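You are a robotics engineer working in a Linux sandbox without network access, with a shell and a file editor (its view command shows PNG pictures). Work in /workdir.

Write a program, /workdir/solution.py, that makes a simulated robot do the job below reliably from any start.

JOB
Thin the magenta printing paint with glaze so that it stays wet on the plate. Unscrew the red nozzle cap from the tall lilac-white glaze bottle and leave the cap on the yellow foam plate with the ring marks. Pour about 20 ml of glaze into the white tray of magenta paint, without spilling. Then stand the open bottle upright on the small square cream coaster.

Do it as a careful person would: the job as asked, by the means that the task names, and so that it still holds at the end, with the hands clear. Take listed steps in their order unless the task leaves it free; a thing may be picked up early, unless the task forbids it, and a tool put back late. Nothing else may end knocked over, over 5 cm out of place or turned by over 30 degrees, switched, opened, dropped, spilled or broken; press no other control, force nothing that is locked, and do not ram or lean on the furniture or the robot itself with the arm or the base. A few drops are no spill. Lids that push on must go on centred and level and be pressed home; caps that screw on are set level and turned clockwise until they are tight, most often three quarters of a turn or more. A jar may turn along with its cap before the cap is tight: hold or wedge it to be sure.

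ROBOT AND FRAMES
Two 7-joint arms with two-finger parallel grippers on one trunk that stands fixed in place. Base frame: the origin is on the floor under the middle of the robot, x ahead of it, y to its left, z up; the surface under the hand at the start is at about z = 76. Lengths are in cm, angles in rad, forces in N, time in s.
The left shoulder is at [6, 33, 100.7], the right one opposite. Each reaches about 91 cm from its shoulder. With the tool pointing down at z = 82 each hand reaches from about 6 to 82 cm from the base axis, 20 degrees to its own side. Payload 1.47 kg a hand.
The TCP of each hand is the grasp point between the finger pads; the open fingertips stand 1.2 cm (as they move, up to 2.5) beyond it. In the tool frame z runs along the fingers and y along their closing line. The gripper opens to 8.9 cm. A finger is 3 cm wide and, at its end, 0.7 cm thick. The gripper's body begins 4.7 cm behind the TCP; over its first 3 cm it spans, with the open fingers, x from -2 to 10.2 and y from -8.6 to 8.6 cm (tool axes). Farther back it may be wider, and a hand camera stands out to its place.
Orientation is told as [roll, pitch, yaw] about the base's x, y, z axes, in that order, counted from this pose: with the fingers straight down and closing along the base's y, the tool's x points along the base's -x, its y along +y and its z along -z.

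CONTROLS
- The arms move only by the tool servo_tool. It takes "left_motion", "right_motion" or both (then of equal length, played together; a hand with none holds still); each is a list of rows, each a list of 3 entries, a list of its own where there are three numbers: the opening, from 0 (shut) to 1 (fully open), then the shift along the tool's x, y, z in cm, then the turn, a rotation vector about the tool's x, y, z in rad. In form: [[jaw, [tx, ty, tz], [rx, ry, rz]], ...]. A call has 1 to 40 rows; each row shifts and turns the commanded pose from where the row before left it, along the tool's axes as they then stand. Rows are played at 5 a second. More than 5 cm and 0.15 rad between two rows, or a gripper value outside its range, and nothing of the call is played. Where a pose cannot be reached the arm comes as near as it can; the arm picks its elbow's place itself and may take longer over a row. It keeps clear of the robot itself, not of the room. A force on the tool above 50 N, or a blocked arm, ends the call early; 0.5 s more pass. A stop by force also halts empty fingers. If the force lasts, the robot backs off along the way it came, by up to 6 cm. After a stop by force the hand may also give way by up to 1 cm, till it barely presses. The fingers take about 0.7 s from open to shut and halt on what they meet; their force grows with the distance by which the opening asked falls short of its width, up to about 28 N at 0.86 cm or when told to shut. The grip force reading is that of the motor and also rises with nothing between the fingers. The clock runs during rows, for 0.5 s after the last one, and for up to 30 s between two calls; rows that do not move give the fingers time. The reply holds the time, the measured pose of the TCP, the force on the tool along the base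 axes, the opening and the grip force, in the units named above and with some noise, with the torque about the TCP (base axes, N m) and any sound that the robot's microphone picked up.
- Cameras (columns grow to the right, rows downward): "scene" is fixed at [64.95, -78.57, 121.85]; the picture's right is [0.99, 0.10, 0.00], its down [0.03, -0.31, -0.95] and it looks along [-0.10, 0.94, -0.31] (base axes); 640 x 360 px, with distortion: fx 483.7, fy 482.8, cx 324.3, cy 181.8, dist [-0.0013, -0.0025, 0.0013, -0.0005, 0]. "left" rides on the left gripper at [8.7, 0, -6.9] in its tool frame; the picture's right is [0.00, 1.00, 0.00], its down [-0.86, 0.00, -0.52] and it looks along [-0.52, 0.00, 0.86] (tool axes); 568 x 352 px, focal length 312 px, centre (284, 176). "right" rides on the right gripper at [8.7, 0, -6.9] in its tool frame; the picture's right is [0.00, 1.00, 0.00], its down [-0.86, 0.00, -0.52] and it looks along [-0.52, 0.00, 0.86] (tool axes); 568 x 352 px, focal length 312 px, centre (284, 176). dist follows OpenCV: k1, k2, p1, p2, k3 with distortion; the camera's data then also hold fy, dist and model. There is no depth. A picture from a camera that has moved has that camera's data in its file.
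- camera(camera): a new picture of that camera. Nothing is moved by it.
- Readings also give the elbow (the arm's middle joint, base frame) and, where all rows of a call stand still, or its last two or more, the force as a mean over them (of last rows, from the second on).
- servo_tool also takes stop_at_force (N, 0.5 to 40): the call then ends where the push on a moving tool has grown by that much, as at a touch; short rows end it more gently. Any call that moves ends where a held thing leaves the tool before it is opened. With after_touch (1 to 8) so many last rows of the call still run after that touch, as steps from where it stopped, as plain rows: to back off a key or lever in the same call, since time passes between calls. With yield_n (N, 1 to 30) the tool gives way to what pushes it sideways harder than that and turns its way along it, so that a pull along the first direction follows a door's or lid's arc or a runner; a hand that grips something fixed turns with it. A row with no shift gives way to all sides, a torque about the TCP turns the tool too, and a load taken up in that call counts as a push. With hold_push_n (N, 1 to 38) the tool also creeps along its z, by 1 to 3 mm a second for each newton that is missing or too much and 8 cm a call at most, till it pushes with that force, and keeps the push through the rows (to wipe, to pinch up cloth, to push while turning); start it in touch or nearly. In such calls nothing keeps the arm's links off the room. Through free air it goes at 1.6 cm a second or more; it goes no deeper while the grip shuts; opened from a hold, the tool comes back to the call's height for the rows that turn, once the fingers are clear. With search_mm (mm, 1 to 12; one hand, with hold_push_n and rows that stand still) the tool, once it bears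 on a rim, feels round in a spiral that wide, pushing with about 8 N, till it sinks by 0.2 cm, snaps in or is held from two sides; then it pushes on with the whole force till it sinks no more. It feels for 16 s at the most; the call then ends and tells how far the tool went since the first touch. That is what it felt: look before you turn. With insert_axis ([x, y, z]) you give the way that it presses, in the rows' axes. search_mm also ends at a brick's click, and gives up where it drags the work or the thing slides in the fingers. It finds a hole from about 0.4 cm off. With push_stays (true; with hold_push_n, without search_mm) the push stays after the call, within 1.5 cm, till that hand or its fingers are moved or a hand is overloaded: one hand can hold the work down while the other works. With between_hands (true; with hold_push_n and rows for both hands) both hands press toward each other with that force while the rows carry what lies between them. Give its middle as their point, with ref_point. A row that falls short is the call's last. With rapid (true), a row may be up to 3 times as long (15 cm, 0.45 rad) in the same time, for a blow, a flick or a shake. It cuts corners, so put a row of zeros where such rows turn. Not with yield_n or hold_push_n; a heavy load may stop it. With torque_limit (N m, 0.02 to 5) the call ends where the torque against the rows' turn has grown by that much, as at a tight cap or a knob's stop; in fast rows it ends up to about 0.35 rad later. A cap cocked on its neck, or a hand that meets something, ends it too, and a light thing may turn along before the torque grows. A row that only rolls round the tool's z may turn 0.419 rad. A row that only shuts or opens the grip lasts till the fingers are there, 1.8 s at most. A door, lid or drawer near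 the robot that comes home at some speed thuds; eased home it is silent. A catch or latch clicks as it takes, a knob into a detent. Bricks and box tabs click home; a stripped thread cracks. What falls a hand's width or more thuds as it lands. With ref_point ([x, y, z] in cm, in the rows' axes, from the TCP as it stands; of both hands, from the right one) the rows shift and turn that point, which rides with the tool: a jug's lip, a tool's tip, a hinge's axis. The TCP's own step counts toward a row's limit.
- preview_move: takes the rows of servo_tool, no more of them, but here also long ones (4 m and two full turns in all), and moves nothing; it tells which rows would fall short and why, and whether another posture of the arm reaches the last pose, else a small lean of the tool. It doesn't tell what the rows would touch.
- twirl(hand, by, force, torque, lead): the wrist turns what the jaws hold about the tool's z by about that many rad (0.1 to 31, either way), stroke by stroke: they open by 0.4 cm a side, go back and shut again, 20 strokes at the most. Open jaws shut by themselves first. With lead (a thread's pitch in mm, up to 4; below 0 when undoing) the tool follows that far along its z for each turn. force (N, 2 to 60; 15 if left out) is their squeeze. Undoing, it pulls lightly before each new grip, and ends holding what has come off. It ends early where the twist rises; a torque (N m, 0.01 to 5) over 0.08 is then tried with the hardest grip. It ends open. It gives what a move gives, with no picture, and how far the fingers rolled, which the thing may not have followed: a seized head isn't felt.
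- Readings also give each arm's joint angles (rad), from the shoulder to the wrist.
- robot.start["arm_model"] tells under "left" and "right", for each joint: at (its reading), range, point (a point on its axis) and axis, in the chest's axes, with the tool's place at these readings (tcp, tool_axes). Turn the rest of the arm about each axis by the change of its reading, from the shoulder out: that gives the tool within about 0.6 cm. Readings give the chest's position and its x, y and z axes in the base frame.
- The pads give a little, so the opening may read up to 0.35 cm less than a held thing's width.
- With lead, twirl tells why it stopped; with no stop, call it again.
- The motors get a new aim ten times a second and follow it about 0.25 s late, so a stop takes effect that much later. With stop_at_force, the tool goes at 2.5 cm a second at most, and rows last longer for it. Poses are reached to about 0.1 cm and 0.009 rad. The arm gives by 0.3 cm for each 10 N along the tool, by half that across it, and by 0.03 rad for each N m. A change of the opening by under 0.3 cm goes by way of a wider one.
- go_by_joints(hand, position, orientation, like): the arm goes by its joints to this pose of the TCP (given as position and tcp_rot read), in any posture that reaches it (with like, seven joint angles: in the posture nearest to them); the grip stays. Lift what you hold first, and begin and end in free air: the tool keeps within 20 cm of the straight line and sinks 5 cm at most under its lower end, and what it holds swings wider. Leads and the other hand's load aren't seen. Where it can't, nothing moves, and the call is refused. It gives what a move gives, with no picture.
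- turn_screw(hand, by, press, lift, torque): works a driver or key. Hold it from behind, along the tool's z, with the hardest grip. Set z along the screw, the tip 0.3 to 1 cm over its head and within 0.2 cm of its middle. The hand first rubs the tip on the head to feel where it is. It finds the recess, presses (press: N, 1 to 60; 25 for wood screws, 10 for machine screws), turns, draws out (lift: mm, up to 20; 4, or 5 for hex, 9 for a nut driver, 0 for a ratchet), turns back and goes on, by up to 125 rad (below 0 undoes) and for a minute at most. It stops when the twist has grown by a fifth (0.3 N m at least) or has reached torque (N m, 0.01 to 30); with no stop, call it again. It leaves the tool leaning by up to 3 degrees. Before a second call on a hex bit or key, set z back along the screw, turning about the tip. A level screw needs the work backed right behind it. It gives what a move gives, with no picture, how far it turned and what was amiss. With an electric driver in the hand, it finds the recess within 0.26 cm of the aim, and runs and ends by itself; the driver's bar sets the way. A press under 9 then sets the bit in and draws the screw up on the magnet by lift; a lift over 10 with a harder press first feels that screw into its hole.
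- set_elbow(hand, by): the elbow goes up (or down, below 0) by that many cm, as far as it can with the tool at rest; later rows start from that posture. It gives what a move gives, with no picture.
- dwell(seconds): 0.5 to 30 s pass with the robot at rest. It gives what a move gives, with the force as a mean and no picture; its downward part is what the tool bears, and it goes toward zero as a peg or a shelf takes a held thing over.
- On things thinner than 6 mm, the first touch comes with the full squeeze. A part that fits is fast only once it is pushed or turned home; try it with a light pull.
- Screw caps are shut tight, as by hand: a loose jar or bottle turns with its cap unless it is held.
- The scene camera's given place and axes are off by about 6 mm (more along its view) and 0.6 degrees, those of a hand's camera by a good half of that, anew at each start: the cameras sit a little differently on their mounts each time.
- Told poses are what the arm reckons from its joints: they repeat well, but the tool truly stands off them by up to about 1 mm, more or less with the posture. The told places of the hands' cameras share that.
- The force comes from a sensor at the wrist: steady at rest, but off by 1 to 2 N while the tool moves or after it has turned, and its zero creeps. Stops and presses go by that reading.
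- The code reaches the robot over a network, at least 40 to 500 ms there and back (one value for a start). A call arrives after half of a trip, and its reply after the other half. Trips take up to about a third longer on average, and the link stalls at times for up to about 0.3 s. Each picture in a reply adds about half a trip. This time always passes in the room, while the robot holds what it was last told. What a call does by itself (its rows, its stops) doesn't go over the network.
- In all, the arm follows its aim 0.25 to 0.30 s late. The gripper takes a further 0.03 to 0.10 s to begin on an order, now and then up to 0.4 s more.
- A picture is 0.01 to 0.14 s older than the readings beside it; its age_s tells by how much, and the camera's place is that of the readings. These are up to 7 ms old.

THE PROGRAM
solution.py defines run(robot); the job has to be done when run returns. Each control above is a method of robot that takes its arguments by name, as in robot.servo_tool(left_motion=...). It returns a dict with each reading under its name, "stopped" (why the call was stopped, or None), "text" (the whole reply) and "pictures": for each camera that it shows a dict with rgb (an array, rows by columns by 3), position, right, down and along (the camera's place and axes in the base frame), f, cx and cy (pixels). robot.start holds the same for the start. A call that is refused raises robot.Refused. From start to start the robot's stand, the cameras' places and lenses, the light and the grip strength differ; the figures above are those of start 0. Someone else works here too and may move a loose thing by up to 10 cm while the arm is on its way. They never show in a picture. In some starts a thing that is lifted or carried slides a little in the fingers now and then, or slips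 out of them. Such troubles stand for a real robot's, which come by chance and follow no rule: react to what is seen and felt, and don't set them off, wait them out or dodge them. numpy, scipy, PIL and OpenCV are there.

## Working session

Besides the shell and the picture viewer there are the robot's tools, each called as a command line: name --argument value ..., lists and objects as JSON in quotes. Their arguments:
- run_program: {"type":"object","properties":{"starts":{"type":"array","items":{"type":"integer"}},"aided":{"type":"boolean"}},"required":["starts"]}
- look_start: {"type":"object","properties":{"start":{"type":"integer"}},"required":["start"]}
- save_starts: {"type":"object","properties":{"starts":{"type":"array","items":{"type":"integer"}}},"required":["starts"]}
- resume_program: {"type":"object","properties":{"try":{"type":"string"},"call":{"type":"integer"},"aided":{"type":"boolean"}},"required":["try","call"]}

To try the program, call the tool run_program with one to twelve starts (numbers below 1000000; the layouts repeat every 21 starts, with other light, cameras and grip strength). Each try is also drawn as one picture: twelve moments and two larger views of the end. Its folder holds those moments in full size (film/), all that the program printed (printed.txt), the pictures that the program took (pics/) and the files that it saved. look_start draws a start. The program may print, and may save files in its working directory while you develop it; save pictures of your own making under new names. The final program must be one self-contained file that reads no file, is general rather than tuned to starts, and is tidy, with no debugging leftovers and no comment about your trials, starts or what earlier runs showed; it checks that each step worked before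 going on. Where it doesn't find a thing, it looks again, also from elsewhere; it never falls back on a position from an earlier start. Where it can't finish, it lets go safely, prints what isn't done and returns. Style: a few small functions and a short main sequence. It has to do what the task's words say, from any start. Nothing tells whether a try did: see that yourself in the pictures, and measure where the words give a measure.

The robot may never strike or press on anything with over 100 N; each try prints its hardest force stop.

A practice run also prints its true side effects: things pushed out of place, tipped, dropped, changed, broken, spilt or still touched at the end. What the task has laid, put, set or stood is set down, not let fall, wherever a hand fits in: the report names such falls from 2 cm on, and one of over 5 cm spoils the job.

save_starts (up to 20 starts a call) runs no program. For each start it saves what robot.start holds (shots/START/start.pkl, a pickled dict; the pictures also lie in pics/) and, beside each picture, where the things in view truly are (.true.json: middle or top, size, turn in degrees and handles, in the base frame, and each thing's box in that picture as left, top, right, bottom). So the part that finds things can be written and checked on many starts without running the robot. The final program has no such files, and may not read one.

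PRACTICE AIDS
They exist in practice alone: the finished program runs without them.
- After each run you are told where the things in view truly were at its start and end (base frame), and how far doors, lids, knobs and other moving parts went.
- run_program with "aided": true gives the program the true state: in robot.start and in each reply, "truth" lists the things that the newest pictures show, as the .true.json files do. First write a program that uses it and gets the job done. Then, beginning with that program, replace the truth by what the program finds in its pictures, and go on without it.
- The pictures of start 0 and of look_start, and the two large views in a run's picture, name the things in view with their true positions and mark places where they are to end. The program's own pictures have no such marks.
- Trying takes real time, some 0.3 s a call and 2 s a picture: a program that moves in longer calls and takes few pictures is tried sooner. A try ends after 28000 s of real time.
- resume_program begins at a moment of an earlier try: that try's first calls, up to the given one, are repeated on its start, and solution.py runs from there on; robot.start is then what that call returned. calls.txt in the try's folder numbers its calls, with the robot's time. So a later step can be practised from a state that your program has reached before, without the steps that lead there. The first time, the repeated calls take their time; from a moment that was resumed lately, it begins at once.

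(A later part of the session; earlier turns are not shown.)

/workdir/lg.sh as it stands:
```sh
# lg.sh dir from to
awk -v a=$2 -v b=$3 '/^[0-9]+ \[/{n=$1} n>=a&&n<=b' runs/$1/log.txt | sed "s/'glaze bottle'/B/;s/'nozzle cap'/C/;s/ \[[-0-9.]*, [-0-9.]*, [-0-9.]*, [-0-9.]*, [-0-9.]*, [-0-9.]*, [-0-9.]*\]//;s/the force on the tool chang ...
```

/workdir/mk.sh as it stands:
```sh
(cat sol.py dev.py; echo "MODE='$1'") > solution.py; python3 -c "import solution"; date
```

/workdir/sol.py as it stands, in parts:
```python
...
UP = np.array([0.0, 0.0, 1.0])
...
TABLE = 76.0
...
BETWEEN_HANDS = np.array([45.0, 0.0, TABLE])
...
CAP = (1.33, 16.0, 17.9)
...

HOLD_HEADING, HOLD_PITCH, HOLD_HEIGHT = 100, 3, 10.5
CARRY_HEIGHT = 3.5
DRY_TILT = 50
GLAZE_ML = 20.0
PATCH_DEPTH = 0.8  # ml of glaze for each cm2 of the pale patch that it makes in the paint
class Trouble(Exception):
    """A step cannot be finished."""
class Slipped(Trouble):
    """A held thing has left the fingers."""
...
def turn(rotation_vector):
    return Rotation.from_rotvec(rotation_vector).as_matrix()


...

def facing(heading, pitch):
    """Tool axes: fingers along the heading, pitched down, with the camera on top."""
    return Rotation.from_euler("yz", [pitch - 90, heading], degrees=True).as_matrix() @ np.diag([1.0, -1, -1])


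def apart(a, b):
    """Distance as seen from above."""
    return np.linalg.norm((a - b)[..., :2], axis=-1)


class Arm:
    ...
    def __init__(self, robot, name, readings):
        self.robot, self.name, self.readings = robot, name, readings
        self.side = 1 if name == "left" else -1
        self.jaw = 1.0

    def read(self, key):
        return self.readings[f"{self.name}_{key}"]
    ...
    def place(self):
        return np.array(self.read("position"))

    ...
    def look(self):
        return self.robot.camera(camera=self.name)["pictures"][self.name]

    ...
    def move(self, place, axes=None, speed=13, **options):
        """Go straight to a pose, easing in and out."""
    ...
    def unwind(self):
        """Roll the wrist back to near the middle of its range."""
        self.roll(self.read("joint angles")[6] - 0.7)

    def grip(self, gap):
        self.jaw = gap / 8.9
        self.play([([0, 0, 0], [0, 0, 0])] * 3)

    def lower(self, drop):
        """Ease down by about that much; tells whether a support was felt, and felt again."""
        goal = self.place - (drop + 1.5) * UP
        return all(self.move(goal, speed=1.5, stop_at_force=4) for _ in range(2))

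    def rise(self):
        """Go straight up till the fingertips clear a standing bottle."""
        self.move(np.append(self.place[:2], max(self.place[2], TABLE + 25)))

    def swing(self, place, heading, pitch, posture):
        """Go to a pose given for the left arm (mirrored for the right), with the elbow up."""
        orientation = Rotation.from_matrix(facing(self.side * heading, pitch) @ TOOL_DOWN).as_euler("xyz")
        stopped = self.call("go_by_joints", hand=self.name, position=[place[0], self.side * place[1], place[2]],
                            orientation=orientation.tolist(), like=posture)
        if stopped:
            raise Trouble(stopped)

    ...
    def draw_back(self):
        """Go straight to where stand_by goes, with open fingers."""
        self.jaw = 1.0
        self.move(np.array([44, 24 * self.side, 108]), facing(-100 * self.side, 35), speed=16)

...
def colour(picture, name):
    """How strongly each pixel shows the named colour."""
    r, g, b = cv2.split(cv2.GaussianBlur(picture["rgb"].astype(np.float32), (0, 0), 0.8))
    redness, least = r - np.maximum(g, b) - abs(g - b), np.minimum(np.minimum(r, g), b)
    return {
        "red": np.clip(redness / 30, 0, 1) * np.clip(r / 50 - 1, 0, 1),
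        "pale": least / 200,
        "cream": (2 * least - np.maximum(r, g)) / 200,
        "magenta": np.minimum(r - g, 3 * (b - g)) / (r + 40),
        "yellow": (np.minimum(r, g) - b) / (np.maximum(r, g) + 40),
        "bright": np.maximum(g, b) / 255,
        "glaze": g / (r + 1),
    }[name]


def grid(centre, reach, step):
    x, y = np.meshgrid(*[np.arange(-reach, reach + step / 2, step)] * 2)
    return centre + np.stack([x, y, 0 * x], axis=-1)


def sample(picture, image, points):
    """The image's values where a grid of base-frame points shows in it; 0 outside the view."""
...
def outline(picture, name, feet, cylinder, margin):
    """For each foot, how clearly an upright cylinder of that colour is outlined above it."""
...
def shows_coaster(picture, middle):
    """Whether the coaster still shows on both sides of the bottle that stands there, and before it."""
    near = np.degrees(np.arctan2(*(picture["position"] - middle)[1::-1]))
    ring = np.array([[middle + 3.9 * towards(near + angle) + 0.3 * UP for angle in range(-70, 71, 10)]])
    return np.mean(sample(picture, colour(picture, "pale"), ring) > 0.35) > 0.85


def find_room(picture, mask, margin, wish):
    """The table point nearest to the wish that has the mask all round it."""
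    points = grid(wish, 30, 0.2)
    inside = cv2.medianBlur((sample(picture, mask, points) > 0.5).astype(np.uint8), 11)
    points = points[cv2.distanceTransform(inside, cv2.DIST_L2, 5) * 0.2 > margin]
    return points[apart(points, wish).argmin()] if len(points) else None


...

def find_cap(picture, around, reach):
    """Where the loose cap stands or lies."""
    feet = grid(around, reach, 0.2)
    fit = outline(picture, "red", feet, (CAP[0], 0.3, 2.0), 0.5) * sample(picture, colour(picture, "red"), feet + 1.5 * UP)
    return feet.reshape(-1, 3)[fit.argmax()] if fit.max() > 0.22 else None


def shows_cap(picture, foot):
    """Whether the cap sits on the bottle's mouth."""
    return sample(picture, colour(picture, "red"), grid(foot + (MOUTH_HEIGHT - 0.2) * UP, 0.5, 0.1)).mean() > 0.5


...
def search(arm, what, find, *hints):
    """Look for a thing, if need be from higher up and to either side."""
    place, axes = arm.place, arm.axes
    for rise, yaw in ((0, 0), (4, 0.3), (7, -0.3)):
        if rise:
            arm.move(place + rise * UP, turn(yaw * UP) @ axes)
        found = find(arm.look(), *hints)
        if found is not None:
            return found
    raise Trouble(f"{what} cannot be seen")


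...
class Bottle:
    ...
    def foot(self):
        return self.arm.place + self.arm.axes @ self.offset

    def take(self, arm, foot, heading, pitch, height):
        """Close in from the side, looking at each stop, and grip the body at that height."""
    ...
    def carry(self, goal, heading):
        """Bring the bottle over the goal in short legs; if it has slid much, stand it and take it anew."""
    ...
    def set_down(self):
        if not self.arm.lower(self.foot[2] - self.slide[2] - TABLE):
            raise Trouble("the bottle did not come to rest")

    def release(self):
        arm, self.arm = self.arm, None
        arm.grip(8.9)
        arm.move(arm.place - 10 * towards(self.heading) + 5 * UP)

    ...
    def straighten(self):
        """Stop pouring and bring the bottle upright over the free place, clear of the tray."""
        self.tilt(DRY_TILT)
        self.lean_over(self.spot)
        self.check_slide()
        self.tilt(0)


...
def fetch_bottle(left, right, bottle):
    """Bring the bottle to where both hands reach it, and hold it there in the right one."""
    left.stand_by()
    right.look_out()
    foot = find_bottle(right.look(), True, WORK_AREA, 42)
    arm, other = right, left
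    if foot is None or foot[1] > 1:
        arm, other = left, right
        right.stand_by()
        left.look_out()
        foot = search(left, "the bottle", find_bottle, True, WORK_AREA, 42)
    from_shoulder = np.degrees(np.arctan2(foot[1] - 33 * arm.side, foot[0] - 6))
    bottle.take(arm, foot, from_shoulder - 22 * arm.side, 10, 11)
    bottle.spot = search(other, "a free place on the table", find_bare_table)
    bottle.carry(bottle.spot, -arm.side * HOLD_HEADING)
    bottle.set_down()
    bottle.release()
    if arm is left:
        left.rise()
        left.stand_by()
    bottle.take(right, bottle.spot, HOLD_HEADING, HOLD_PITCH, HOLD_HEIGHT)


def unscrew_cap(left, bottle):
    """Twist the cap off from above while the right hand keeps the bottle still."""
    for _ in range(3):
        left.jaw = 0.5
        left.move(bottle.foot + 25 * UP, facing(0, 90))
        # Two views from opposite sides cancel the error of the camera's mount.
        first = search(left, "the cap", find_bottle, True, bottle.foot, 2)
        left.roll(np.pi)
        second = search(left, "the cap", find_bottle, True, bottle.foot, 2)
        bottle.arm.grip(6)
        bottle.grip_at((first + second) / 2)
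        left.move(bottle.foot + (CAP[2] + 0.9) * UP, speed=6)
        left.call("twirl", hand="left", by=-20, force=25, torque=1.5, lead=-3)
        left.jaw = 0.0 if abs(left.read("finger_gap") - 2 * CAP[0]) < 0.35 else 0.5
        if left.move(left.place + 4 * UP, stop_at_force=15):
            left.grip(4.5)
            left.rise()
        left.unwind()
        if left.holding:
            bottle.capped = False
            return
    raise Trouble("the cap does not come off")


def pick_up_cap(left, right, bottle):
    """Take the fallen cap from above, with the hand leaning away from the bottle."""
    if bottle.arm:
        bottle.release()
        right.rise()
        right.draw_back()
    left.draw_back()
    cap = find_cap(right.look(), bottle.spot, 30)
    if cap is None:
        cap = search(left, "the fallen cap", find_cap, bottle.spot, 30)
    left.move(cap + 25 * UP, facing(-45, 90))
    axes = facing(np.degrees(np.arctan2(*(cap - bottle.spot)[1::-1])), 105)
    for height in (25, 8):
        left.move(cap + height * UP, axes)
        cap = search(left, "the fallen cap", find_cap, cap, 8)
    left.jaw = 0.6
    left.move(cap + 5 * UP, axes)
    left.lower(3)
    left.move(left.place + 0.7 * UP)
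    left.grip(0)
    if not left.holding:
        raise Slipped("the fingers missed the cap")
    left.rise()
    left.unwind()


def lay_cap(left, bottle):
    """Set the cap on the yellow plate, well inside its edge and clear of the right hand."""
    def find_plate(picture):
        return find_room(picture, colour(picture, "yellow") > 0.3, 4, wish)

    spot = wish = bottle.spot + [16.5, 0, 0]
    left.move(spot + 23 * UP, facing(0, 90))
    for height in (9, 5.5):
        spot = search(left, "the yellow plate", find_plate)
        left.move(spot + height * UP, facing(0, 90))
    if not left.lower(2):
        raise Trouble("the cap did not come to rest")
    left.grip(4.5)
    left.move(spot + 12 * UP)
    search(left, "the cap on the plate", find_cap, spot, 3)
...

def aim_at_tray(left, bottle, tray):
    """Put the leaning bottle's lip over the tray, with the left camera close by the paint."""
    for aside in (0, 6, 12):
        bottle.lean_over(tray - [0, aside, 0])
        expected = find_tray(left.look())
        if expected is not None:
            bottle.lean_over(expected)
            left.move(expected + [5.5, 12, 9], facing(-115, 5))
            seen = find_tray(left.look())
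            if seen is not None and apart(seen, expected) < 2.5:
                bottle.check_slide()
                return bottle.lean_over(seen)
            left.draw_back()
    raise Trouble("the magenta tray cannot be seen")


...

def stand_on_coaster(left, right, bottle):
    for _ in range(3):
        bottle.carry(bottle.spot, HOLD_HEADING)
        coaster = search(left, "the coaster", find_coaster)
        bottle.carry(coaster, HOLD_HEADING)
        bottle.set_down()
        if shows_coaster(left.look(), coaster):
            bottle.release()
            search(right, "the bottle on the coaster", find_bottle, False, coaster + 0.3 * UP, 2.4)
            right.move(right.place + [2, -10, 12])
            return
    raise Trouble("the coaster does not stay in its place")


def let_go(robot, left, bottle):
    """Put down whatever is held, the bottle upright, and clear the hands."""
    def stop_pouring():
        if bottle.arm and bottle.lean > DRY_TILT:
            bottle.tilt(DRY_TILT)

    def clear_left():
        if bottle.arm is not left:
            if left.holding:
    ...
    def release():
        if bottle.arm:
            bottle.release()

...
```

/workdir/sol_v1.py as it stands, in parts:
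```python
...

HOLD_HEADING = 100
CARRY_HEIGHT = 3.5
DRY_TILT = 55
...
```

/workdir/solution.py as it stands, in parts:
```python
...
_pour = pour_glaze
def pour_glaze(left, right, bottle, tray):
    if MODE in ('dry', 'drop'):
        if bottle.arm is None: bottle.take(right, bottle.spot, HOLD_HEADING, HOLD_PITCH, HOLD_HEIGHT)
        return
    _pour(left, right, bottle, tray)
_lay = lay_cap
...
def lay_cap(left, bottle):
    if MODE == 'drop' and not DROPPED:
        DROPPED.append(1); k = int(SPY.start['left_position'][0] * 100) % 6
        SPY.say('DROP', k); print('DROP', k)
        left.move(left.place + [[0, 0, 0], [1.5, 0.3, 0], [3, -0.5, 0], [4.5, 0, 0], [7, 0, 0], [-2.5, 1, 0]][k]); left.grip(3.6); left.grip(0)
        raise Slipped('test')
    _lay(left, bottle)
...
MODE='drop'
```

View /tmp/a.png

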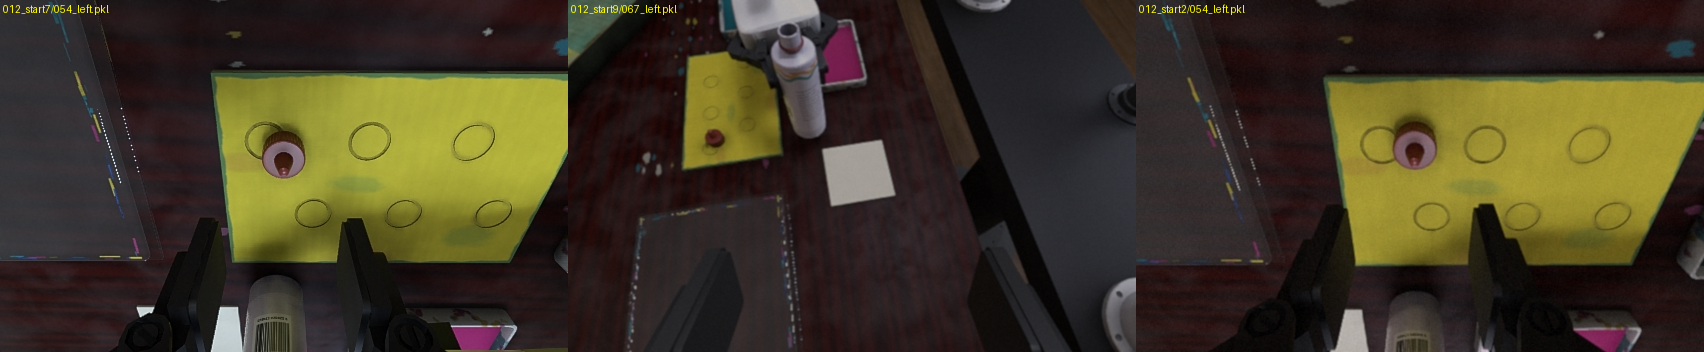

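```bash
cd /workdir && python3 - <<'EOF'
s=open('sol.py').read()
def rep(a,b):
    global s
    assert s.count(a)==1,(s.count(a),a)
    s=s.replace(a,b)
def between(a,b,new):
    global s
    i=s.index(a); j=s.index(b,i); s=s[:i]+new+s[j:]
between('def find_cap','def shows_cap','''def find_cap(picture, around, reach):
    """Where the loose cap shows, as a red spot or a round gap in the yellow plate."""
    feet, loose = grid(around, reach, 0.2), (CAP[0], 0.3, 2.0)
    red = sample(picture, colour(picture, "red") * (colour(picture, "magenta") < 0.3), feet + 1.5 * UP)
    fit = np.maximum(outline(picture, "red", feet, loose, 0.5) * cv2.blur(red, (9, 9)) ** 2,
                     outline(picture, "yellow", feet, loose, -0.5) ** 3)
    return feet.reshape(-1, 3)[fit.argmax()] if fit.max() > 0.05 + reach / 100 else None


''')
rep('''"yellow": (np.minimum(r, g) - b) / (np.maximum(r, g) + 40),''','''"yellow": np.minimum(r, g) - b > 0.3 * (np.maximum(r, g) + 40),''')
rep('colour(picture, "yellow") > 0.3, 4','colour(picture, "yellow"), 4')
between('    def rise(self)','    def swing','''    def hover(self, point, axes=None):
        """Go over a point, as nearly as the hand reaches, with the fingertips above a standing bottle."""
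        near = self.shoulder + (point - self.shoulder) * min(1, 63 / apart(point, self.shoulder))
        self.move(np.append(near[:2], TABLE + 25), axes)

    def rise(self):
        self.hover(self.place)

''')
rep('''        self.jaw = 1.0

    def read''','''        self.shoulder = np.array([6.0, 33.0 * self.side, 100.7])
        self.jaw = 1.0

    def read''')
rep('''def facing(''','''def bearing(start, end):
    return np.degrees(np.arctan2(end[1] - start[1], end[0] - start[0]))


def facing(''')
rep('''np.degrees(np.arctan2(*(picture["position"] - middle)[1::-1]))''','''bearing(middle, picture["position"])''')
rep('''    from_shoulder = np.degrees(np.arctan2(foot[1] - 33 * arm.side, foot[0] - 6))
    bottle.take(arm, foot, from_shoulder - 22''','''    bottle.take(arm, foot, bearing(arm.shoulder, foot) - 22''')
between('def find_room','def find_cap','''def find_room(picture, mask, margin, wish, shun=None):
    """The table point nearest to the wish that has the mask all round it."""
    points = grid(wish, 30, 0.2)
    inside = cv2.medianBlur((sample(picture, mask, points) > 0.5).astype(np.uint8), 11)
    points = points[cv2.distanceTransform(inside, cv2.DIST_L2, 5) * 0.2 > margin]
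    if shun is not None:
        points = points[apart(points, shun) > HAND_ROOM + 2]
    return points[apart(points, wish).argmin()] if len(points) else None


def find_bare_table(picture, shun=None):
    bright = colour(picture, "bright")
    wood = np.median(sample(picture, bright, grid(BETWEEN_HANDS, 20, 0.5)))
    return find_room(picture, bright < wood + 0.18, 4.5, BETWEEN_HANDS, shun)


''')
rep('CARRY_HEIGHT = 3.5\n','CARRY_HEIGHT = 3.5\nHAND_ROOM = 9.5  # least distance of a hand that points down from the standing bottle\n')
rep('''        if left.move(left.place + 4 * UP, stop_at_force=15):
            left.grip(4.5)
            left.rise()
        left.unwind()
        if left.holding:
            bottle.capped = False
            return
''','''        stuck = left.move(left.place + 3 * UP, stop_at_force=15)
        if left.holding and not stuck:
            bottle.capped = False
            return
        left.let_loose()
''')
rep('''    def swing(''','''    def let_loose(self):
        """Open from the cap and rise with the wrist unwound."""
        self.grip(4.5)
        self.move(self.place + 3 * UP)
        self.rise()
        self.unwind()

    def swing(''')
between('def pick_up_cap','def aim_at_tray','''def pick_up_cap(left, right, bottle):
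    """Take the fallen cap from above, first moving the bottle if it is in the way."""
    def leave_bottle():
        bottle.release()
        right.rise()
        right.draw_back()

    left.draw_back()
    if bottle.arm:
        leave_bottle()
    cap = find_cap(right.look(), bottle.spot, 30)
    if cap is None:
        cap = search(left, "the fallen cap", find_cap, bottle.spot, 30)
    if apart(cap, bottle.spot) < HAND_ROOM:
        aside = search(left, "a free place on the table", find_bare_table, cap)
        bottle.take(right, bottle.spot, *HOLD)
        bottle.spot = aside
        bottle.carry(aside, bottle.heading)
        bottle.set_down()
        leave_bottle()
    near = apart(cap, bottle.spot) < 16 or cap[0] < bottle.spot[0]
    axes = facing(bearing(bottle.spot, cap), 90) if near else facing(bearing(left.shoulder, cap), 68)
    left.hover(cap, facing(-45, 90))
    left.hover(cap, axes)
    for height in (12, 7):
        left.move(cap + height * UP)
        cap = search(left, "the fallen cap", find_cap, cap, 4)
    left.jaw = 0.6
    left.move(cap + 5 * UP, axes)
    left.lower(3)
    left.move(left.place + 0.5 * UP)
    left.grip(0)
    if not left.holding:
        raise Slipped("the fingers missed the cap")
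    left.move(left.place + 10 * UP)
    left.rise()


def lay_cap(left, bottle):
    """Set the cap on the yellow plate, well inside its edge and clear of the right hand."""
    def find_plate(picture):
        return find_room(picture, colour(picture, "yellow"), 4, wish, bottle.spot)

    wish = bottle.spot + [16.5, 0, 0]
    left.move(wish + 20 * UP)
    left.unwind()
    left.move(wish + 18 * UP, facing(0, 90))
    for height in (9, 5.5):
        spot = search(left, "the yellow plate", find_plate)
        left.move(spot + height * UP, facing(0, 90))
    if not left.lower(2):
        raise Trouble("the cap did not come to rest")
    left.grip(4.5)
    left.move(spot + 12 * UP)
    search(left, "the cap on the plate", find_cap, spot, 3)
    left.rise()
    left.draw_back()


def remove_cap(left, right, bottle):
    """Take the cap from the bottle to the plate, fetching it again if it slips out."""
    for _ in range(4):
        with suppress(Slipped):
            if bottle.capped:
                unscrew_cap(left, bottle)
            else:
                pick_up_cap(left, right, bottle)
            return lay_cap(left, bottle)
        left.let_loose()
        bottle.capped = right.holding and shows_cap(right.look(), bottle.foot)
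    raise Trouble("the cap keeps slipping")


''')
s=s.replace('HOLD_HEADING, HOLD_PITCH, HOLD_HEIGHT = 100, 3, 10.5','HOLD_HEADING = 100\nHOLD = (HOLD_HEADING, 3, 10.5)  # heading, pitch and height of the right hand on the bottle').replace('HOLD_HEADING, HOLD_PITCH, HOLD_HEIGHT','*HOLD')
open('sol.py','w').write(s)
d=open('dev.py').read().replace('HOLD_HEADING, HOLD_PITCH, HOLD_HEIGHT','*HOLD')
d=d.replace("[[0, 0, 0], [1.5, 0.3, 0], [3, -0.5, 0], [4.5, 0, 0], [7, 0, 0], [-2.5, 1, 0]]","[[0, 0, 0], [0, 0, 0], [16, 0, -2], [4.3, 0, 0], [10, 0, -1], [0.3, 0, 0]]").replace("left.grip(3.6); left.grip(0)","left.grip(4.5); left.grip(0)")
open('dev.py','w').write(d)
EOF
sh mk.sh drop
```

```text
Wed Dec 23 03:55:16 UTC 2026
```

run_program --starts '[21,22,23,24,25,26,27,28,31,32,33,34]' --aided true

```text
start 21: the program ran to its end; ended at 194 s after 130 calls; force stops 0; side effects: glaze bottle/cap tipped; picture: runs/015_start21/film.png
truly, at the start (base frame, cm): glaze bottle middle [87.7, 3.3, 84.7], turned -86.0 degrees; paint tray middle [40.0, -8.0, 77.0], turned -90.0 degrees; blank pulpboard coaster middle [40.0, 15.0, 76.1], turned -90.0 degrees; paint tray middle [55.5, -23.5, 77.0], turned -88.0 degrees
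truly, at the end (base frame, cm): glaze bottle middle [40.9, 14.8, 85.0], turned -150.0 degrees; paint tray middle [40.0, -8.0, 77.0], turned -90.0 degrees; blank pulpboard coaster middle [40.0, 15.0, 76.1], turned -90.0 degrees; craft foam plate middle [58.4, -0.8, 76.3], turned -90.0 degrees; nozzle cap middle [62.2, -0.9, 77.8], turned 75.0 degrees; paint tray middle [55.5, -23.5, 77.0], turned -88.0 degrees; gel printing plate middle [61.7, 29.5, 76.6], turned -90.0 degrees
DROP 5
REAL 299

start 22: the program ran to its end; ended at 170 s after 125 calls; force stops 0; side effects: none; picture: runs/015_start22/film.png
truly, at the start (base frame, cm): glaze bottle middle [87.7, -6.7, 84.7], turned -86.0 degrees; paint tray middle [40.0, -18.0, 77.0], turned -90.0 degrees; blank pulpboard coaster middle [40.0, 5.0, 76.1], turned -90.0 degrees; paint tray middle [55.5, -33.5, 77.0], turned -88.0 degrees; gel printing plate middle [61.7, 19.5, 76.6], turned -90.0 degrees; craft foam plate middle [58.6, -11.2, 76.3], turned -90.0 degrees
truly, at the end (base frame, cm): glaze bottle middle [39.9, 5.3, 85.0], turned -33.0 degrees; paint tray middle [40.0, -18.0, 77.0], turned -90.0 degrees; blank pulpboard coaster middle [40.0, 5.0, 76.1], turned -90.0 degrees; craft foam plate middle [58.6, -11.2, 76.3], turned -90.0 degrees; nozzle cap middle [62.5, -7.2, 78.2], turned -103.0 degrees; paint tray middle [55.5, -33.5, 77.0], turned -88.0 degrees; gel printing plate middle [61.7, 19.5, 76.6], turned -90.0 degrees; paper sheet middle [62.2, 49.5, 76.0], its own corners [[51.2, 63.2, 76.0], [51.7, 35.4, 76.0], [73.2, 35.7, 76.0], [72.8, 63.6, 76.0]], 100% lying open
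DROP 2
REAL 286

start 23: the program ran to its end; ended at 165 s after 125 calls; force stops 0; side effects: none; picture: runs/015_start23/film.png
truly, at the start (base frame, cm): glaze bottle middle [87.7, -1.7, 84.7], turned -86.0 degrees; paint tray middle [40.0, -13.0, 77.0], turned -90.0 degrees; blank pulpboard coaster middle [40.0, 10.0, 76.1], turned -90.0 degrees; paint tray middle [55.5, -28.5, 77.0], turned -88.0 degrees; craft foam plate middle [58.6, -6.2, 76.3], turned -90.0 degrees
truly, at the end (base frame, cm): glaze bottle middle [40.0, 10.0, 85.0], turned -29.0 degrees; paint tray middle [40.0, -13.0, 77.0], turned -90.0 degrees; blank pulpboard coaster middle [40.0, 10.0, 76.1], turned -90.0 degrees; craft foam plate middle [58.6, -6.2, 76.3], turned -90.0 degrees; nozzle cap middle [62.1, -1.2, 78.2], turned -97.0 degrees; paint tray middle [55.5, -28.5, 77.0], turned -88.0 degrees; gel printing plate middle [61.7, 24.5, 76.6], turned -90.0 degrees
DROP 2
REAL 272

start 24: the program ran to its end; ended at 215 s after 152 calls; force stops 0; side effects: none; picture: runs/015_start24/film.png
truly, at the start (base frame, cm): glaze bottle middle [87.7, 3.3, 84.7], turned -86.0 degrees; paint tray middle [40.0, -8.0, 77.0], turned -90.0 degrees; blank pulpboard coaster middle [40.0, 15.0, 76.1], turned -90.0 degrees; paint tray middle [55.5, -23.5, 77.0], turned -88.0 degrees
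truly, at the end (base frame, cm): glaze bottle middle [39.8, 15.5, 85.0], turned -146.0 degrees; paint tray middle [40.0, -8.0, 77.0], turned -90.0 degrees; blank pulpboard coaster middle [40.0, 15.0, 76.1], turned -90.0 degrees; nozzle cap middle [53.8, 4.0, 78.2], turned 173.0 degrees; craft foam plate middle [58.6, -1.2, 76.3], turned -90.0 degrees; paint tray middle [55.5, -23.5, 77.0], turned -88.0 degrees; gel printing plate middle [61.7, 29.5, 76.6], turned -90.0 degrees
truly, parts that move: brayer roller turns from 0 (shut) to 360 (open) degrees: 0 at the start, 0 to 0 on the way, 0 at the end
DROP 4
REAL 334

start 25: the program ran to its end; ended at 164 s after 125 calls; force stops 0; side effects: none; picture: runs/015_start25/film.png
truly, at the start (base frame, cm): glaze bottle middle [87.7, -6.7, 84.7], turned -86.0 degrees; paint tray middle [40.0, -18.0, 77.0], turned -90.0 degrees; blank pulpboard coaster middle [40.0, 5.0, 76.1], turned -90.0 degrees
truly, at the end (base frame, cm): glaze bottle middle [40.3, 4.3, 85.0], turned -28.0 degrees; paint tray middle [40.0, -18.0, 77.0], turned -90.0 degrees; blank pulpboard coaster middle [40.0, 5.0, 76.1], turned -90.0 degrees; craft foam plate middle [58.6, -11.2, 76.3], turned -90.0 degrees; nozzle cap middle [62.5, -8.3, 78.2], turned -97.0 degrees; paint tray middle [55.5, -33.5, 77.0], turned -88.0 degrees; gel printing plate middle [61.7, 19.5, 76.6], turned -90.0 degrees; paper sheet middle [62.2, 49.5, 76.0], its own corners [[51.2, 63.2, 76.0], [51.7, 35.4, 76.0], [73.2, 35.7, 76.0], [72.8, 63.6, 76.0]], 100% lying open
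DROP 4
REAL 265

start 26: the program ran to its end; ended at 242 s after 147 calls; force stops 0; side effects: none; picture: runs/015_start26/film.png
truly, at the start (base frame, cm): glaze bottle middle [87.7, -1.7, 84.7], turned -86.0 degrees; paint tray middle [40.0, -13.0, 77.0], turned -90.0 degrees; blank pulpboard coaster middle [40.0, 10.0, 76.1], turned -90.0 degrees
truly, at the end (base frame, cm): glaze bottle middle [39.8, 10.9, 85.0], turned -30.0 degrees; paint tray middle [40.0, -13.0, 77.0], turned -90.0 degrees; blank pulpboard coaster middle [40.0, 10.0, 76.1], turned -90.0 degrees; nozzle cap middle [54.9, 0.5, 78.2], turned -100.0 degrees; craft foam plate middle [58.6, -6.2, 76.3], turned -90.0 degrees; paint tray middle [55.5, -28.5, 77.0], turned -88.0 degrees; gel printing plate middle [61.7, 24.5, 76.6], turned -90.0 degrees
DROP 5
REAL 375

start 27: the program ran to its end; ended at 164 s after 113 calls; force stops 0; side effects: none; picture: runs/015_start27/film.png
truly, at the start (base frame, cm): glaze bottle middle [87.7, 3.3, 84.7], turned -86.0 degrees; paint tray middle [40.0, -8.0, 77.0], turned -90.0 degrees; blank pulpboard coaster middle [40.0, 15.0, 76.1], turned -90.0 degrees
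truly, at the end (base frame, cm): glaze bottle middle [40.2, 14.9, 85.0], turned -144.0 degrees; paint tray middle [40.0, -8.0, 77.0], turned -90.0 degrees; blank pulpboard coaster middle [40.0, 15.0, 76.1], turned -90.0 degrees; craft foam plate middle [58.6, -1.2, 76.3], turned -90.0 degrees; nozzle cap middle [62.3, 2.2, 78.2], turned -89.0 degrees; paint tray middle [55.5, -23.5, 77.0], turned -88.0 degrees; gel printing plate middle [61.7, 29.5, 76.6], turned -90.0 degrees
truly, parts that move: brayer roller turns from 0 (shut) to 360 (open) degrees: 0 at the start, 0 to 0 on the way, 0 at the end
DROP 1
REAL 279

start 28: the program ran to its end; ended at 184 s after 125 calls; force stops 0; side effects: glaze bottle/cap tipped; picture: runs/015_start28/film.png
truly, at the start (base frame, cm): glaze bottle middle [87.7, -6.7, 84.7], turned -86.0 degrees; paint tray middle [40.0, -18.0, 77.0], turned -90.0 degrees; blank pulpboard coaster middle [40.0, 5.0, 76.1], turned -90.0 degrees; gel printing plate middle [61.7, 19.5, 76.6], turned -90.0 degrees; craft foam plate middle [58.6, -11.2, 76.3], turned -90.0 degrees
truly, at the end (base frame, cm): glaze bottle middle [40.3, 5.2, 85.0], turned -31.0 degrees; paint tray middle [40.0, -18.0, 77.0], turned -90.0 degrees; blank pulpboard coaster middle [40.0, 5.0, 76.1], turned -90.0 degrees; craft foam plate middle [58.6, -11.2, 76.3], turned -90.0 degrees; nozzle cap middle [61.4, -5.3, 78.0], turned -87.0 degrees; paint tray middle [55.5, -33.5, 77.0], turned -88.0 degrees; gel printing plate middle [61.7, 19.5, 76.6], turned -90.0 degrees; paper sheet middle [62.2, 49.5, 76.0], its own corners [[51.2, 63.2, 76.0], [51.7, 35.4, 76.0], [73.2, 35.7, 76.0], [72.8, 63.6, 76.0]], 100% lying open
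DROP 3
REAL 298

start 31: the program ran to its end; ended at 129 s after 77 calls; force stops 0; side effects: glaze bottle/cap tipped; picture: runs/015_start31/film.png
truly, at the start (base frame, cm): glaze bottle middle [87.7, -1.7, 84.7], turned -86.0 degrees; paint tray middle [40.0, -13.0, 77.0], turned -90.0 degrees; blank pulpboard coaster middle [40.0, 10.0, 76.1], turned -90.0 degrees; paint tray middle [55.5, -28.5, 77.0], turned -88.0 degrees; craft foam plate middle [58.6, -6.2, 76.3], turned -90.0 degrees
truly, at the end (base frame, cm): glaze bottle middle [44.6, -0.4, 84.7], turned -30.0 degrees; paint tray middle [40.0, -13.0, 77.0], turned -90.0 degrees; blank pulpboard coaster middle [40.0, 10.0, 76.1], turned -90.0 degrees; paint tray middle [55.5, -28.5, 77.0], turned -88.0 degrees; gel printing plate middle [61.7, 24.5, 76.6], turned -90.0 degrees; nozzle cap middle [48.0, -1.5, 77.1], turned -56.0 degrees; craft foam plate middle [58.6, -6.2, 76.3], turned -90.0 degrees
DROP 3
Stopped: the fallen cap cannot be seen. Not done: unscrew the cap and leave it on the plate; pour the glaze; stand the bottle on the coaster.
REAL 198

start 32: the program ran to its end; ended at 166 s after 128 calls; force stops 0; side effects: none; picture: runs/015_start32/film.png
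truly, at the start (base frame, cm): glaze bottle middle [87.7, -1.7, 84.7], turned -86.0 degrees; paint tray middle [40.0, -13.0, 77.0], turned -90.0 degrees; blank pulpboard coaster middle [40.0, 10.0, 76.1], turned -90.0 degrees; paint tray middle [55.5, -28.5, 77.0], turned -88.0 degrees; craft foam plate middle [58.6, -6.2, 76.3], turned -90.0 degrees; gel printing plate middle [61.7, 24.5, 76.6], turned -90.0 degrees
truly, at the end (base frame, cm): glaze bottle middle [40.0, 12.6, 85.0], turned -5.0 degrees; paint tray middle [40.0, -13.0, 77.0], turned -90.0 degrees; blank pulpboard coaster middle [40.3, 10.9, 76.1], turned -92.0 degrees; craft foam plate middle [58.6, -6.2, 76.3], turned -90.0 degrees; nozzle cap middle [61.2, -0.1, 78.2], turned -136.0 degrees; paint tray middle [55.5, -28.5, 77.0], turned -88.0 degrees; gel printing plate middle [61.7, 24.5, 76.6], turned -90.0 degrees
DROP 1
REAL 292

start 33: the program ran to its end; ended at 116 s after 80 calls; force stops 0; side effects: glaze bottle/cap tipped; picture: runs/015_start33/film.png
truly, at the start (base frame, cm): glaze bottle middle [87.7, -1.7, 84.7], turned -86.0 degrees; paint tray middle [40.0, -13.0, 77.0], turned -90.0 degrees; blank pulpboard coaster middle [40.0, 10.0, 76.1], turned -90.0 degrees; gel printing plate middle [61.7, 24.5, 76.6], turned -90.0 degrees; paint tray middle [55.5, -28.5, 77.0], turned -88.0 degrees; craft foam plate middle [58.6, -6.2, 76.3], turned -90.0 degrees
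truly, at the end (base frame, cm): glaze bottle middle [45.5, 0.0, 84.7], turned -34.0 degrees; paint tray middle [40.0, -13.0, 77.0], turned -90.0 degrees; blank pulpboard coaster middle [40.0, 10.0, 76.1], turned -90.0 degrees; nozzle cap middle [46.9, -0.1, 94.1], turned -103.0 degrees; paint tray middle [55.5, -28.5, 77.0], turned -88.0 degrees; gel printing plate middle [61.7, 24.5, 76.6], turned -90.0 degrees; craft foam plate middle [58.6, -6.2, 76.3], turned -90.0 degrees
DROP 5
Stopped: the fallen cap cannot be seen. Not done: unscrew the cap and leave it on the plate; pour the glaze; stand the bottle on the coaster.
REAL 192

start 34: the program ran to its end; ended at 221 s after 125 calls; force stops 0; side effects: none; picture: runs/015_start34/film.png
truly, at the start (base frame, cm): glaze bottle middle [87.7, -1.7, 84.7], turned -86.0 degrees; paint tray middle [40.0, -13.0, 77.0], turned -90.0 degrees; blank pulpboard coaster middle [40.0, 10.0, 76.1], turned -90.0 degrees; craft foam plate middle [58.6, -6.2, 76.3], turned -90.0 degrees; paint tray middle [55.5, -28.5, 77.0], turned -88.0 degrees; gel printing plate middle [61.7, 24.5, 76.6], turned -90.0 degrees
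truly, at the end (base frame, cm): glaze bottle middle [40.3, 10.2, 85.0], turned -29.0 degrees; paint tray middle [40.0, -13.0, 77.0], turned -90.0 degrees; blank pulpboard coaster middle [40.0, 10.0, 76.1], turned -90.0 degrees; craft foam plate middle [58.6, -6.2, 76.3], turned -90.0 degrees; nozzle cap middle [62.2, -1.4, 78.2], turned -102.0 degrees; paint tray middle [55.5, -28.5, 77.0], turned -88.0 degrees; gel printing plate middle [61.7, 24.5, 76.6], turned -90.0 degrees
DROP 4
REAL 332
```

```bash
cd /workdir && for d in runs/015_*; do echo $d $(grep "  slide" $d/log.txt | sed 's/].*//;s/.* \([-0-9.]*[0-9.]\) *$/\1/' | uniq | tr '\n' ' '); done; sh lg.sh 015_start32 88 130 200 | sed 's/, (C.*//'; sh lg.sh 015_start31 66 77 200
```

```text
runs/015_start21 0. -0.1 0. 0.1 0. 0.1 0.
runs/015_start22 0. 0.1 0. 0.1 0. 0.1 0.2 0.
runs/015_start23 0. 0.1 0.2 0.1 0. 0.1 0. -0.1 -0.2 -0.1
runs/015_start24 0. 0.1 0.2 0.1 0. -0.1 0. -0.1 0.
runs/015_start25 0. -0.1 0. 0.1 0. 0.1 0. 0.1 0. 0.1 -0.1 0.1
runs/015_start26 0. -0.1 0. 0.1 0. 0.1
runs/015_start27 0. 0.1 0. 0.1 0. 0.1 0. 0.1 0. 0.1 0.
runs/015_start28 0. 0.1 0. -0.1 0. -0.1 0. -0.1 0.
runs/015_start31 0. 0.1 0. 0.1 0.2 0.1 0. 0.1
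runs/015_start32 0. 0.1 0. -0.1 0. -0.1 -0.2 -3.6 0. -0.1 0.
runs/015_start33 0. 0.1 -0.1 0. -0.1 0. -0.1 0.
runs/015_start34 0. 0.1 0. 0.1 0. 0.1 0. -0.2 -0.1 0. -0.2
88 [222] remove_cap>lay_cap>lay_cap>draw_back>move left 128.1 [43.94, 23.93, 108.02] [0.3, 0.0, 0.1] 8.83
89 [223] S>carry>lift>check_slide LOOK right [(B, [44.7, -1.0, 84.7], 0)
      slide [0. 0. 0.] fit 0.63 [ -0.3   0.1 -10.3] [44.67 -0.55 76.  ]
90 [225] S>carry>lift>move right 129.7 [44.68, -0.79, 90.04] [-0.3, -0.5, -2.4] 4.54
91 [227] S>carry>lift>check_slide LOOK right [(B, [44.7, -1.0, 88.2], 0)
      slide [-0.1  0.   0. ] fit 0.65 [ -0.3   0.1 -10.3] [44.65 -0.65 79.54]
92 [228] S>carry>move right 130.9 [45.08, -0.18, 90.01] [-0.1, -0.2, -2.6] 4.54
93 [229] S>carry>lift>check_slide LOOK right [(B, [45.1, -0.4, 88.2], 0)
      slide [-0.1  0.   0. ] fit 0.64 [ -0.3   0.1 -10.3] [45.04 -0.02 79.51]
94 [230] S>search LOOK left [(B, [45.1, -0.4, 88.2], 0)
      find_coaster [40.3  9.9 76. ]
95 [231] S>carry>lift>check_slide LOOK right [(B, [45.1, -0.4, 88.2], 0)
      slide [ 0.1  0.  -0.1] fit 0.64 [ -0.3   0.1 -10.3] [45.01  0.18 79.41]
96 [234] S>carry>move right 132.8 [43.5, 3.0, 89.99] [-0.4, -0.4, -2.4] 4.54
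97 [234] S>carry>lift>check_slide LOOK right [(B, [43.5, 2.8, 88.2], 0)
      slide [ 0.3  0.  -0.2] fit 0.64 [ -0.3   0.1 -10.3] [43.35  3.64 79.29]
98 [238] S>carry>move right 135.0 [41.94, 6.15, 90.15] [-0.8, -0.5, 0.1] 4.61
99 [239] S>carry>lift>check_slide LOOK right [(B, [42.1, 5.6, 85.0], 6)
      slide [-1.   0.  -3.6] fit 0.53 [ -0.3   0.1 -10.3] [42.09  5.42 76.05]
100 [241] S>carry>set_down>lower><genexpr>>move right 136.4 [41.93, 6.17, 90.15] [-0.3, 0.5, 0.3] 4.61 stopped in row 3 (right hand): TOUCH
101 [243] S>carry>set_down>lower><genexpr>>move right 137.8 [41.93, 6.19, 90.15] [-0.5, -0.4, 0.4] 4.61 stopped in row 4 (right hand): TOUCH
102 [247] S>carry>release>grip right 139.4 [41.94, 6.18, 90.15] [0.1, -0.5, 0.6] 8.83
103 [249] S>carry>release>move right 141.2 [43.71, -3.67, 95.15] [0.0, 0.1, 0.0] 8.9
104 [251] S>carry>take>move right 142.4 [44.0, -5.41, 92.42] [0.0, -0.2, 0.0] 8.83
105 [252] S>carry>take>search LOOK right [(B, [42.1, 4.7, 84.9], 10)
      find_bottle [41.94  3.27 76.  ]
106 [254] S>carry>take>move right 143.8 [44.56, -8.37, 96.6] [0.1, -0.2, 0.1] 8.9
107 [255] S>carry>take>move right 145.0 [43.82, -7.51, 92.43] [-0.2, -0.3, 0.0] 8.83
108 [256] S>carry>take>search LOOK right [(B, [42.1, 4.7, 84.9], 10)
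      find_bottle [41.84  3.52 76.  ]
109 [258] S>carry>take>move right 146.6 [42.74, -1.41, 91.51] [0.1, -0.2, 0.0] 8.9
110 [259] S>carry>take>search LOOK right [(B, [42.1, 4.7, 84.9], 10)
      find_bottle [41.94  3.47 76.  ]
111 [260] S>carry>take>move right 147.9 [42.14, 2.01, 89.5] [0.1, -0.4, 0.4] 8.83
112 [261] S>carry>take>search LOOK right [(B, [42.1, 4.7, 84.9], 10)
      find_bottle [41.99  3.42 76.  ]
113 [263] S>carry>take>grip_at>move right 149.7 [42.11, 3.04, 86.54] [0.1, -0.3, 0.3] 8.83
114 [265] S>carry>take>grip_at>grip right 151.3 [42.21, 3.04, 86.61] [1.0, -0.6, 5.1] 4.61
115 [266] S>carry>lift>check_slide LOOK right [(B, [41.9, 4.7, 84.9], 10)
      slide [0. 0. 0.] fit 0.63 [  0.4   0.1 -10.5] [42.28  3.39 76.11]
116 [269] S>carry>lift>move right 152.9 [42.09, 3.02, 89.85] [-0.1, -0.1, -2.9] 4.61
117 [271] S>carry>lift>check_slide LOOK right [(B, [41.8, 4.6, 88.1], 10)
      slide [0. 0. 0.] fit 0.58 [  0.4   0.1 -10.5] [42.06  3.3  79.35]
118 [273] S>carry>move right 154.5 [41.2, 6.37, 89.89] [-0.1, -0.3, -2.6] 4.61
119 [274] S>carry>lift>check_slide LOOK right [(B, [40.9, 8.0, 88.2], 10)
      slide [ 0.1 -0.  -0.1] fit 0.62 [  0.4   0.1 -10.5] [41.16  6.75 79.29]
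120 [276] S>carry>move right 156.1 [40.5, 9.48, 90.1] [-0.1, 0.0, -2.5] 4.61
121 [277] S>carry>lift>check_slide LOOK right [(B, [40.2, 11.1, 88.4], 10)
      slide [-0.1  0.   0. ] fit 0.58 [  0.4   0.1 -10.5] [40.49  9.67 79.6 ]
122 [281] S>set_down>lower><genexpr>>move right 159.3 [40.48, 9.59, 86.87] [0.3, 0.5, -0.9] 4.61 stopped in row 13 (right hand): TOUCH
123 [283] S>set_down>lower><genexpr>>move right 160.6 [40.48, 9.55, 86.86] [-0.3, 0.1, 0.2] 4.61 stopped in row 3 (right hand): TOUCH
124 [284] S LOOK left [(B, [40.2, 11.2, 85.1], 10)
      shows_coaster True
125 [286] S>release>grip right 162.3 [40.43, 9.48, 86.89] [0.0, 0.0, -0.2] 8.83
126 [288] S>release>move right 164.1 [42.17, -0.41, 91.83] [0.4, 0.2, -0.1] 8.83
127 [289] S>search LOOK right [(B, [40.0, 12.6, 85.0], 0)
      find_bottle [39.9 12.9 76.3]
128 [292] S>move right 166.4 [44.12, -10.44, 103.82] [0.0, 0.2, -0.2] 8.83
66 [175] remove_cap>pick_up_cap>leave_bottle>release>grip right 110.9 [44.53, -0.67, 86.62] [-0.1, -0.3, -0.1] 8.88
67 [177] remove_cap>pick_up_cap>leave_bottle>release>move right 113.1 [46.27, -10.58, 91.61] [-0.2, -0.1, 0.0] 8.88
68 [179] remove_cap>pick_up_cap>leave_bottle>rise>hover>move right 114.9 [46.21, -10.5, 100.99] [-0.4, -0.1, 0.1] 8.88
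69 [183] remove_cap>pick_up_cap>leave_bottle>draw_back>move right 117.2 [44.07, -24.09, 107.98] [0.5, 0.9, -0.3] 8.88
70 [184] remove_cap>pick_up_cap LOOK right [(B, [44.6, -0.4, 84.7], 0), (C, [48.0, -1.5, 77.1], 126)]
      find_cap None
71 [186] remove_cap>pick_up_cap>search LOOK left [(B, [44.6, -0.4, 84.7], 0), (C, [48.0, -1.5, 77.1], 126)]
      find_cap None
72 [188] remove_cap>pick_up_cap>search>move left 120.6 [43.96, 23.97, 112.05] [-0.4, 0.3, 0.5] 8.85
73 [189] remove_cap>pick_up_cap>search LOOK left [(B, [44.6, -0.4, 84.7], 0), (C, [48.0, -1.5, 77.1], 126)]
      find_cap None
74 [192] remove_cap>pick_up_cap>search>move left 123.8 [44.01, 23.91, 114.98] [-0.4, -0.4, 0.1] 8.85
75 [194] remove_cap>pick_up_cap>search LOOK left [(B, [44.6, -0.4, 84.7], 0), (C, [48.0, -1.5, 77.1], 126)]
      find_cap None
76 [196] let_go>clear_left>rise>hover>move left 126.8 [43.95, 23.9, 101.02] [-0.3, -0.6, 0.3] 8.85
77 [198] let_go>clear_left>draw_back>move left 128.6 [43.98, 24.03, 108.0] [-0.5, -0.3, 0.5] 8.85
```

```bash
cd /workdir && cat > ed.py <<'EOF'
s=open('sol.py').read()
def rep(a,b):
    global s
    assert s.count(a)==1,(s.count(a),a)
    s=s.replace(a,b)
def between(a,b,new):
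    global s
    i=s.index(a); j=s.index(b,i); s=s[:i]+new+s[j:]
def save(): open('sol.py','w').write(s)
EOF
python3 - <<'EOF'
from ed import *
rep('''    for rise, yaw in ((0, 0), (4, 0.3), (7, -0.3)):
        if rise:
            arm.move(place + rise * UP, turn(yaw * UP) @ axes)
''','''    for rise, yaw, dip in ((0, 0, 0), (4, 0.3, 0.2), (7, -0.3, 0)):
        if rise:
            arm.move(place + rise * UP, turn(yaw * UP) @ axes @ turn([0, -dip, 0]))
''')
rep('''    bottle.take(right, bottle.spot, *HOLD)


def unscrew''','''    hold_bottle(right, bottle, bottle.spot)


def hold_bottle(right, bottle, foot):
    """Take the bottle where it stands and hold it, standing on the free place."""
    bottle.take(right, foot, HOLD_HEADING, 3, 10.5)
    if apart(bottle.foot, bottle.spot) > 2.5:
        bottle.carry(bottle.spot, HOLD_HEADING)
        bottle.set_down()


def unscrew''')
rep('HOLD = (HOLD_HEADING, 3, 10.5)  # heading, pitch and height of the right hand on the bottle\n','')
between('def pick_up_cap','    near = apart(cap','''def locate_fallen_cap(left, right, bottle):
    """Find the cap with both hands out of the way, and move the bottle if it stands too near it."""
    def leave_bottle():
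        if bottle.arm:
            bottle.release()
            right.rise()
            right.draw_back()

    left.draw_back()
    leave_bottle()
    overview = left.look()
    for picture in (overview, right.look()):
        cap = find_cap(picture, bottle.spot, 30)
        if cap is not None:
            break
    else:
        left.hover(bottle.spot + [10, 8, 0], facing(0, 80))
        cap = search(left, "the fallen cap", find_cap, bottle.spot, 15)
        left.draw_back()
    if apart(cap, bottle.spot) < HAND_ROOM:
        foot, bottle.spot = bottle.spot, search(left, "a free place on the table", find_bare_table, cap)
        hold_bottle(right, bottle, foot)
        leave_bottle()
    return cap


def pick_up_cap(left, bottle, cap):
    """Take the cap from above, with the bulk of the hand turned away from the bottle."""
''')
rep('''    overview = left.look()
    for picture in (overview, right.look()):
        cap = find_cap(picture, bottle.spot, 30)''','''    for arm in (right, left):
        cap = find_cap(arm.look(), bottle.spot, 30)''')
rep('pick_up_cap(left, right, bottle)\n','pick_up_cap(left, bottle, locate_fallen_cap(left, right, bottle))\n')
rep('''        bottle.take(right, bottle.spot, *HOLD)
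    bottle.carry(bottle.spot, 90)''','''        hold_bottle(right, bottle, bottle.spot)
    bottle.carry(bottle.spot, 90)''')
rep('''    left.draw_back()
    bottle.straighten()

''','''    left.draw_back()

''')
between('def stand_on_coaster','def let_go','''def stand_on_coaster(left, right, bottle):
    """Set the bottle on the coaster's middle; do it over if it is not seen to stand there."""
    bottle.spot = search(left, "a free place on the table", find_bare_table)
    coaster = search(left, "the coaster", find_coaster)
    bottle.straighten()
    for _ in range(4):
        bottle.carry(coaster, HOLD_HEADING)
        bottle.set_down()
        if shows_coaster(left.look(), coaster):
            bottle.release()
            foot = search(right, "the standing bottle", find_bottle, False, coaster + 0.3 * UP, 6)
            if apart(foot, coaster) < 1.9:
                return right.move(right.place + [2, -10, 12])
            bottle.take(right, foot, bottle.heading, bottle.pitch, bottle.height)
        bottle.carry(bottle.spot, HOLD_HEADING)
        left.draw_back()
        coaster = search(left, "the coaster", find_coaster)
    raise Trouble("the bottle does not come to stand on the coaster")


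''')
save()
d=open('dev.py').read()
i=d.index("    if MODE in ('dry'"); j=d.index("    _pour(left, right")
d=d[:i]+"""    if MODE in ('dry', 'drop'):
        global GLAZE_ML
        GLAZE_ML = -1
"""+d[j:]
open('dev.py','w').write(d)
EOF
sh mk.sh full
```

```text
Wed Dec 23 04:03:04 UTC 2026
```

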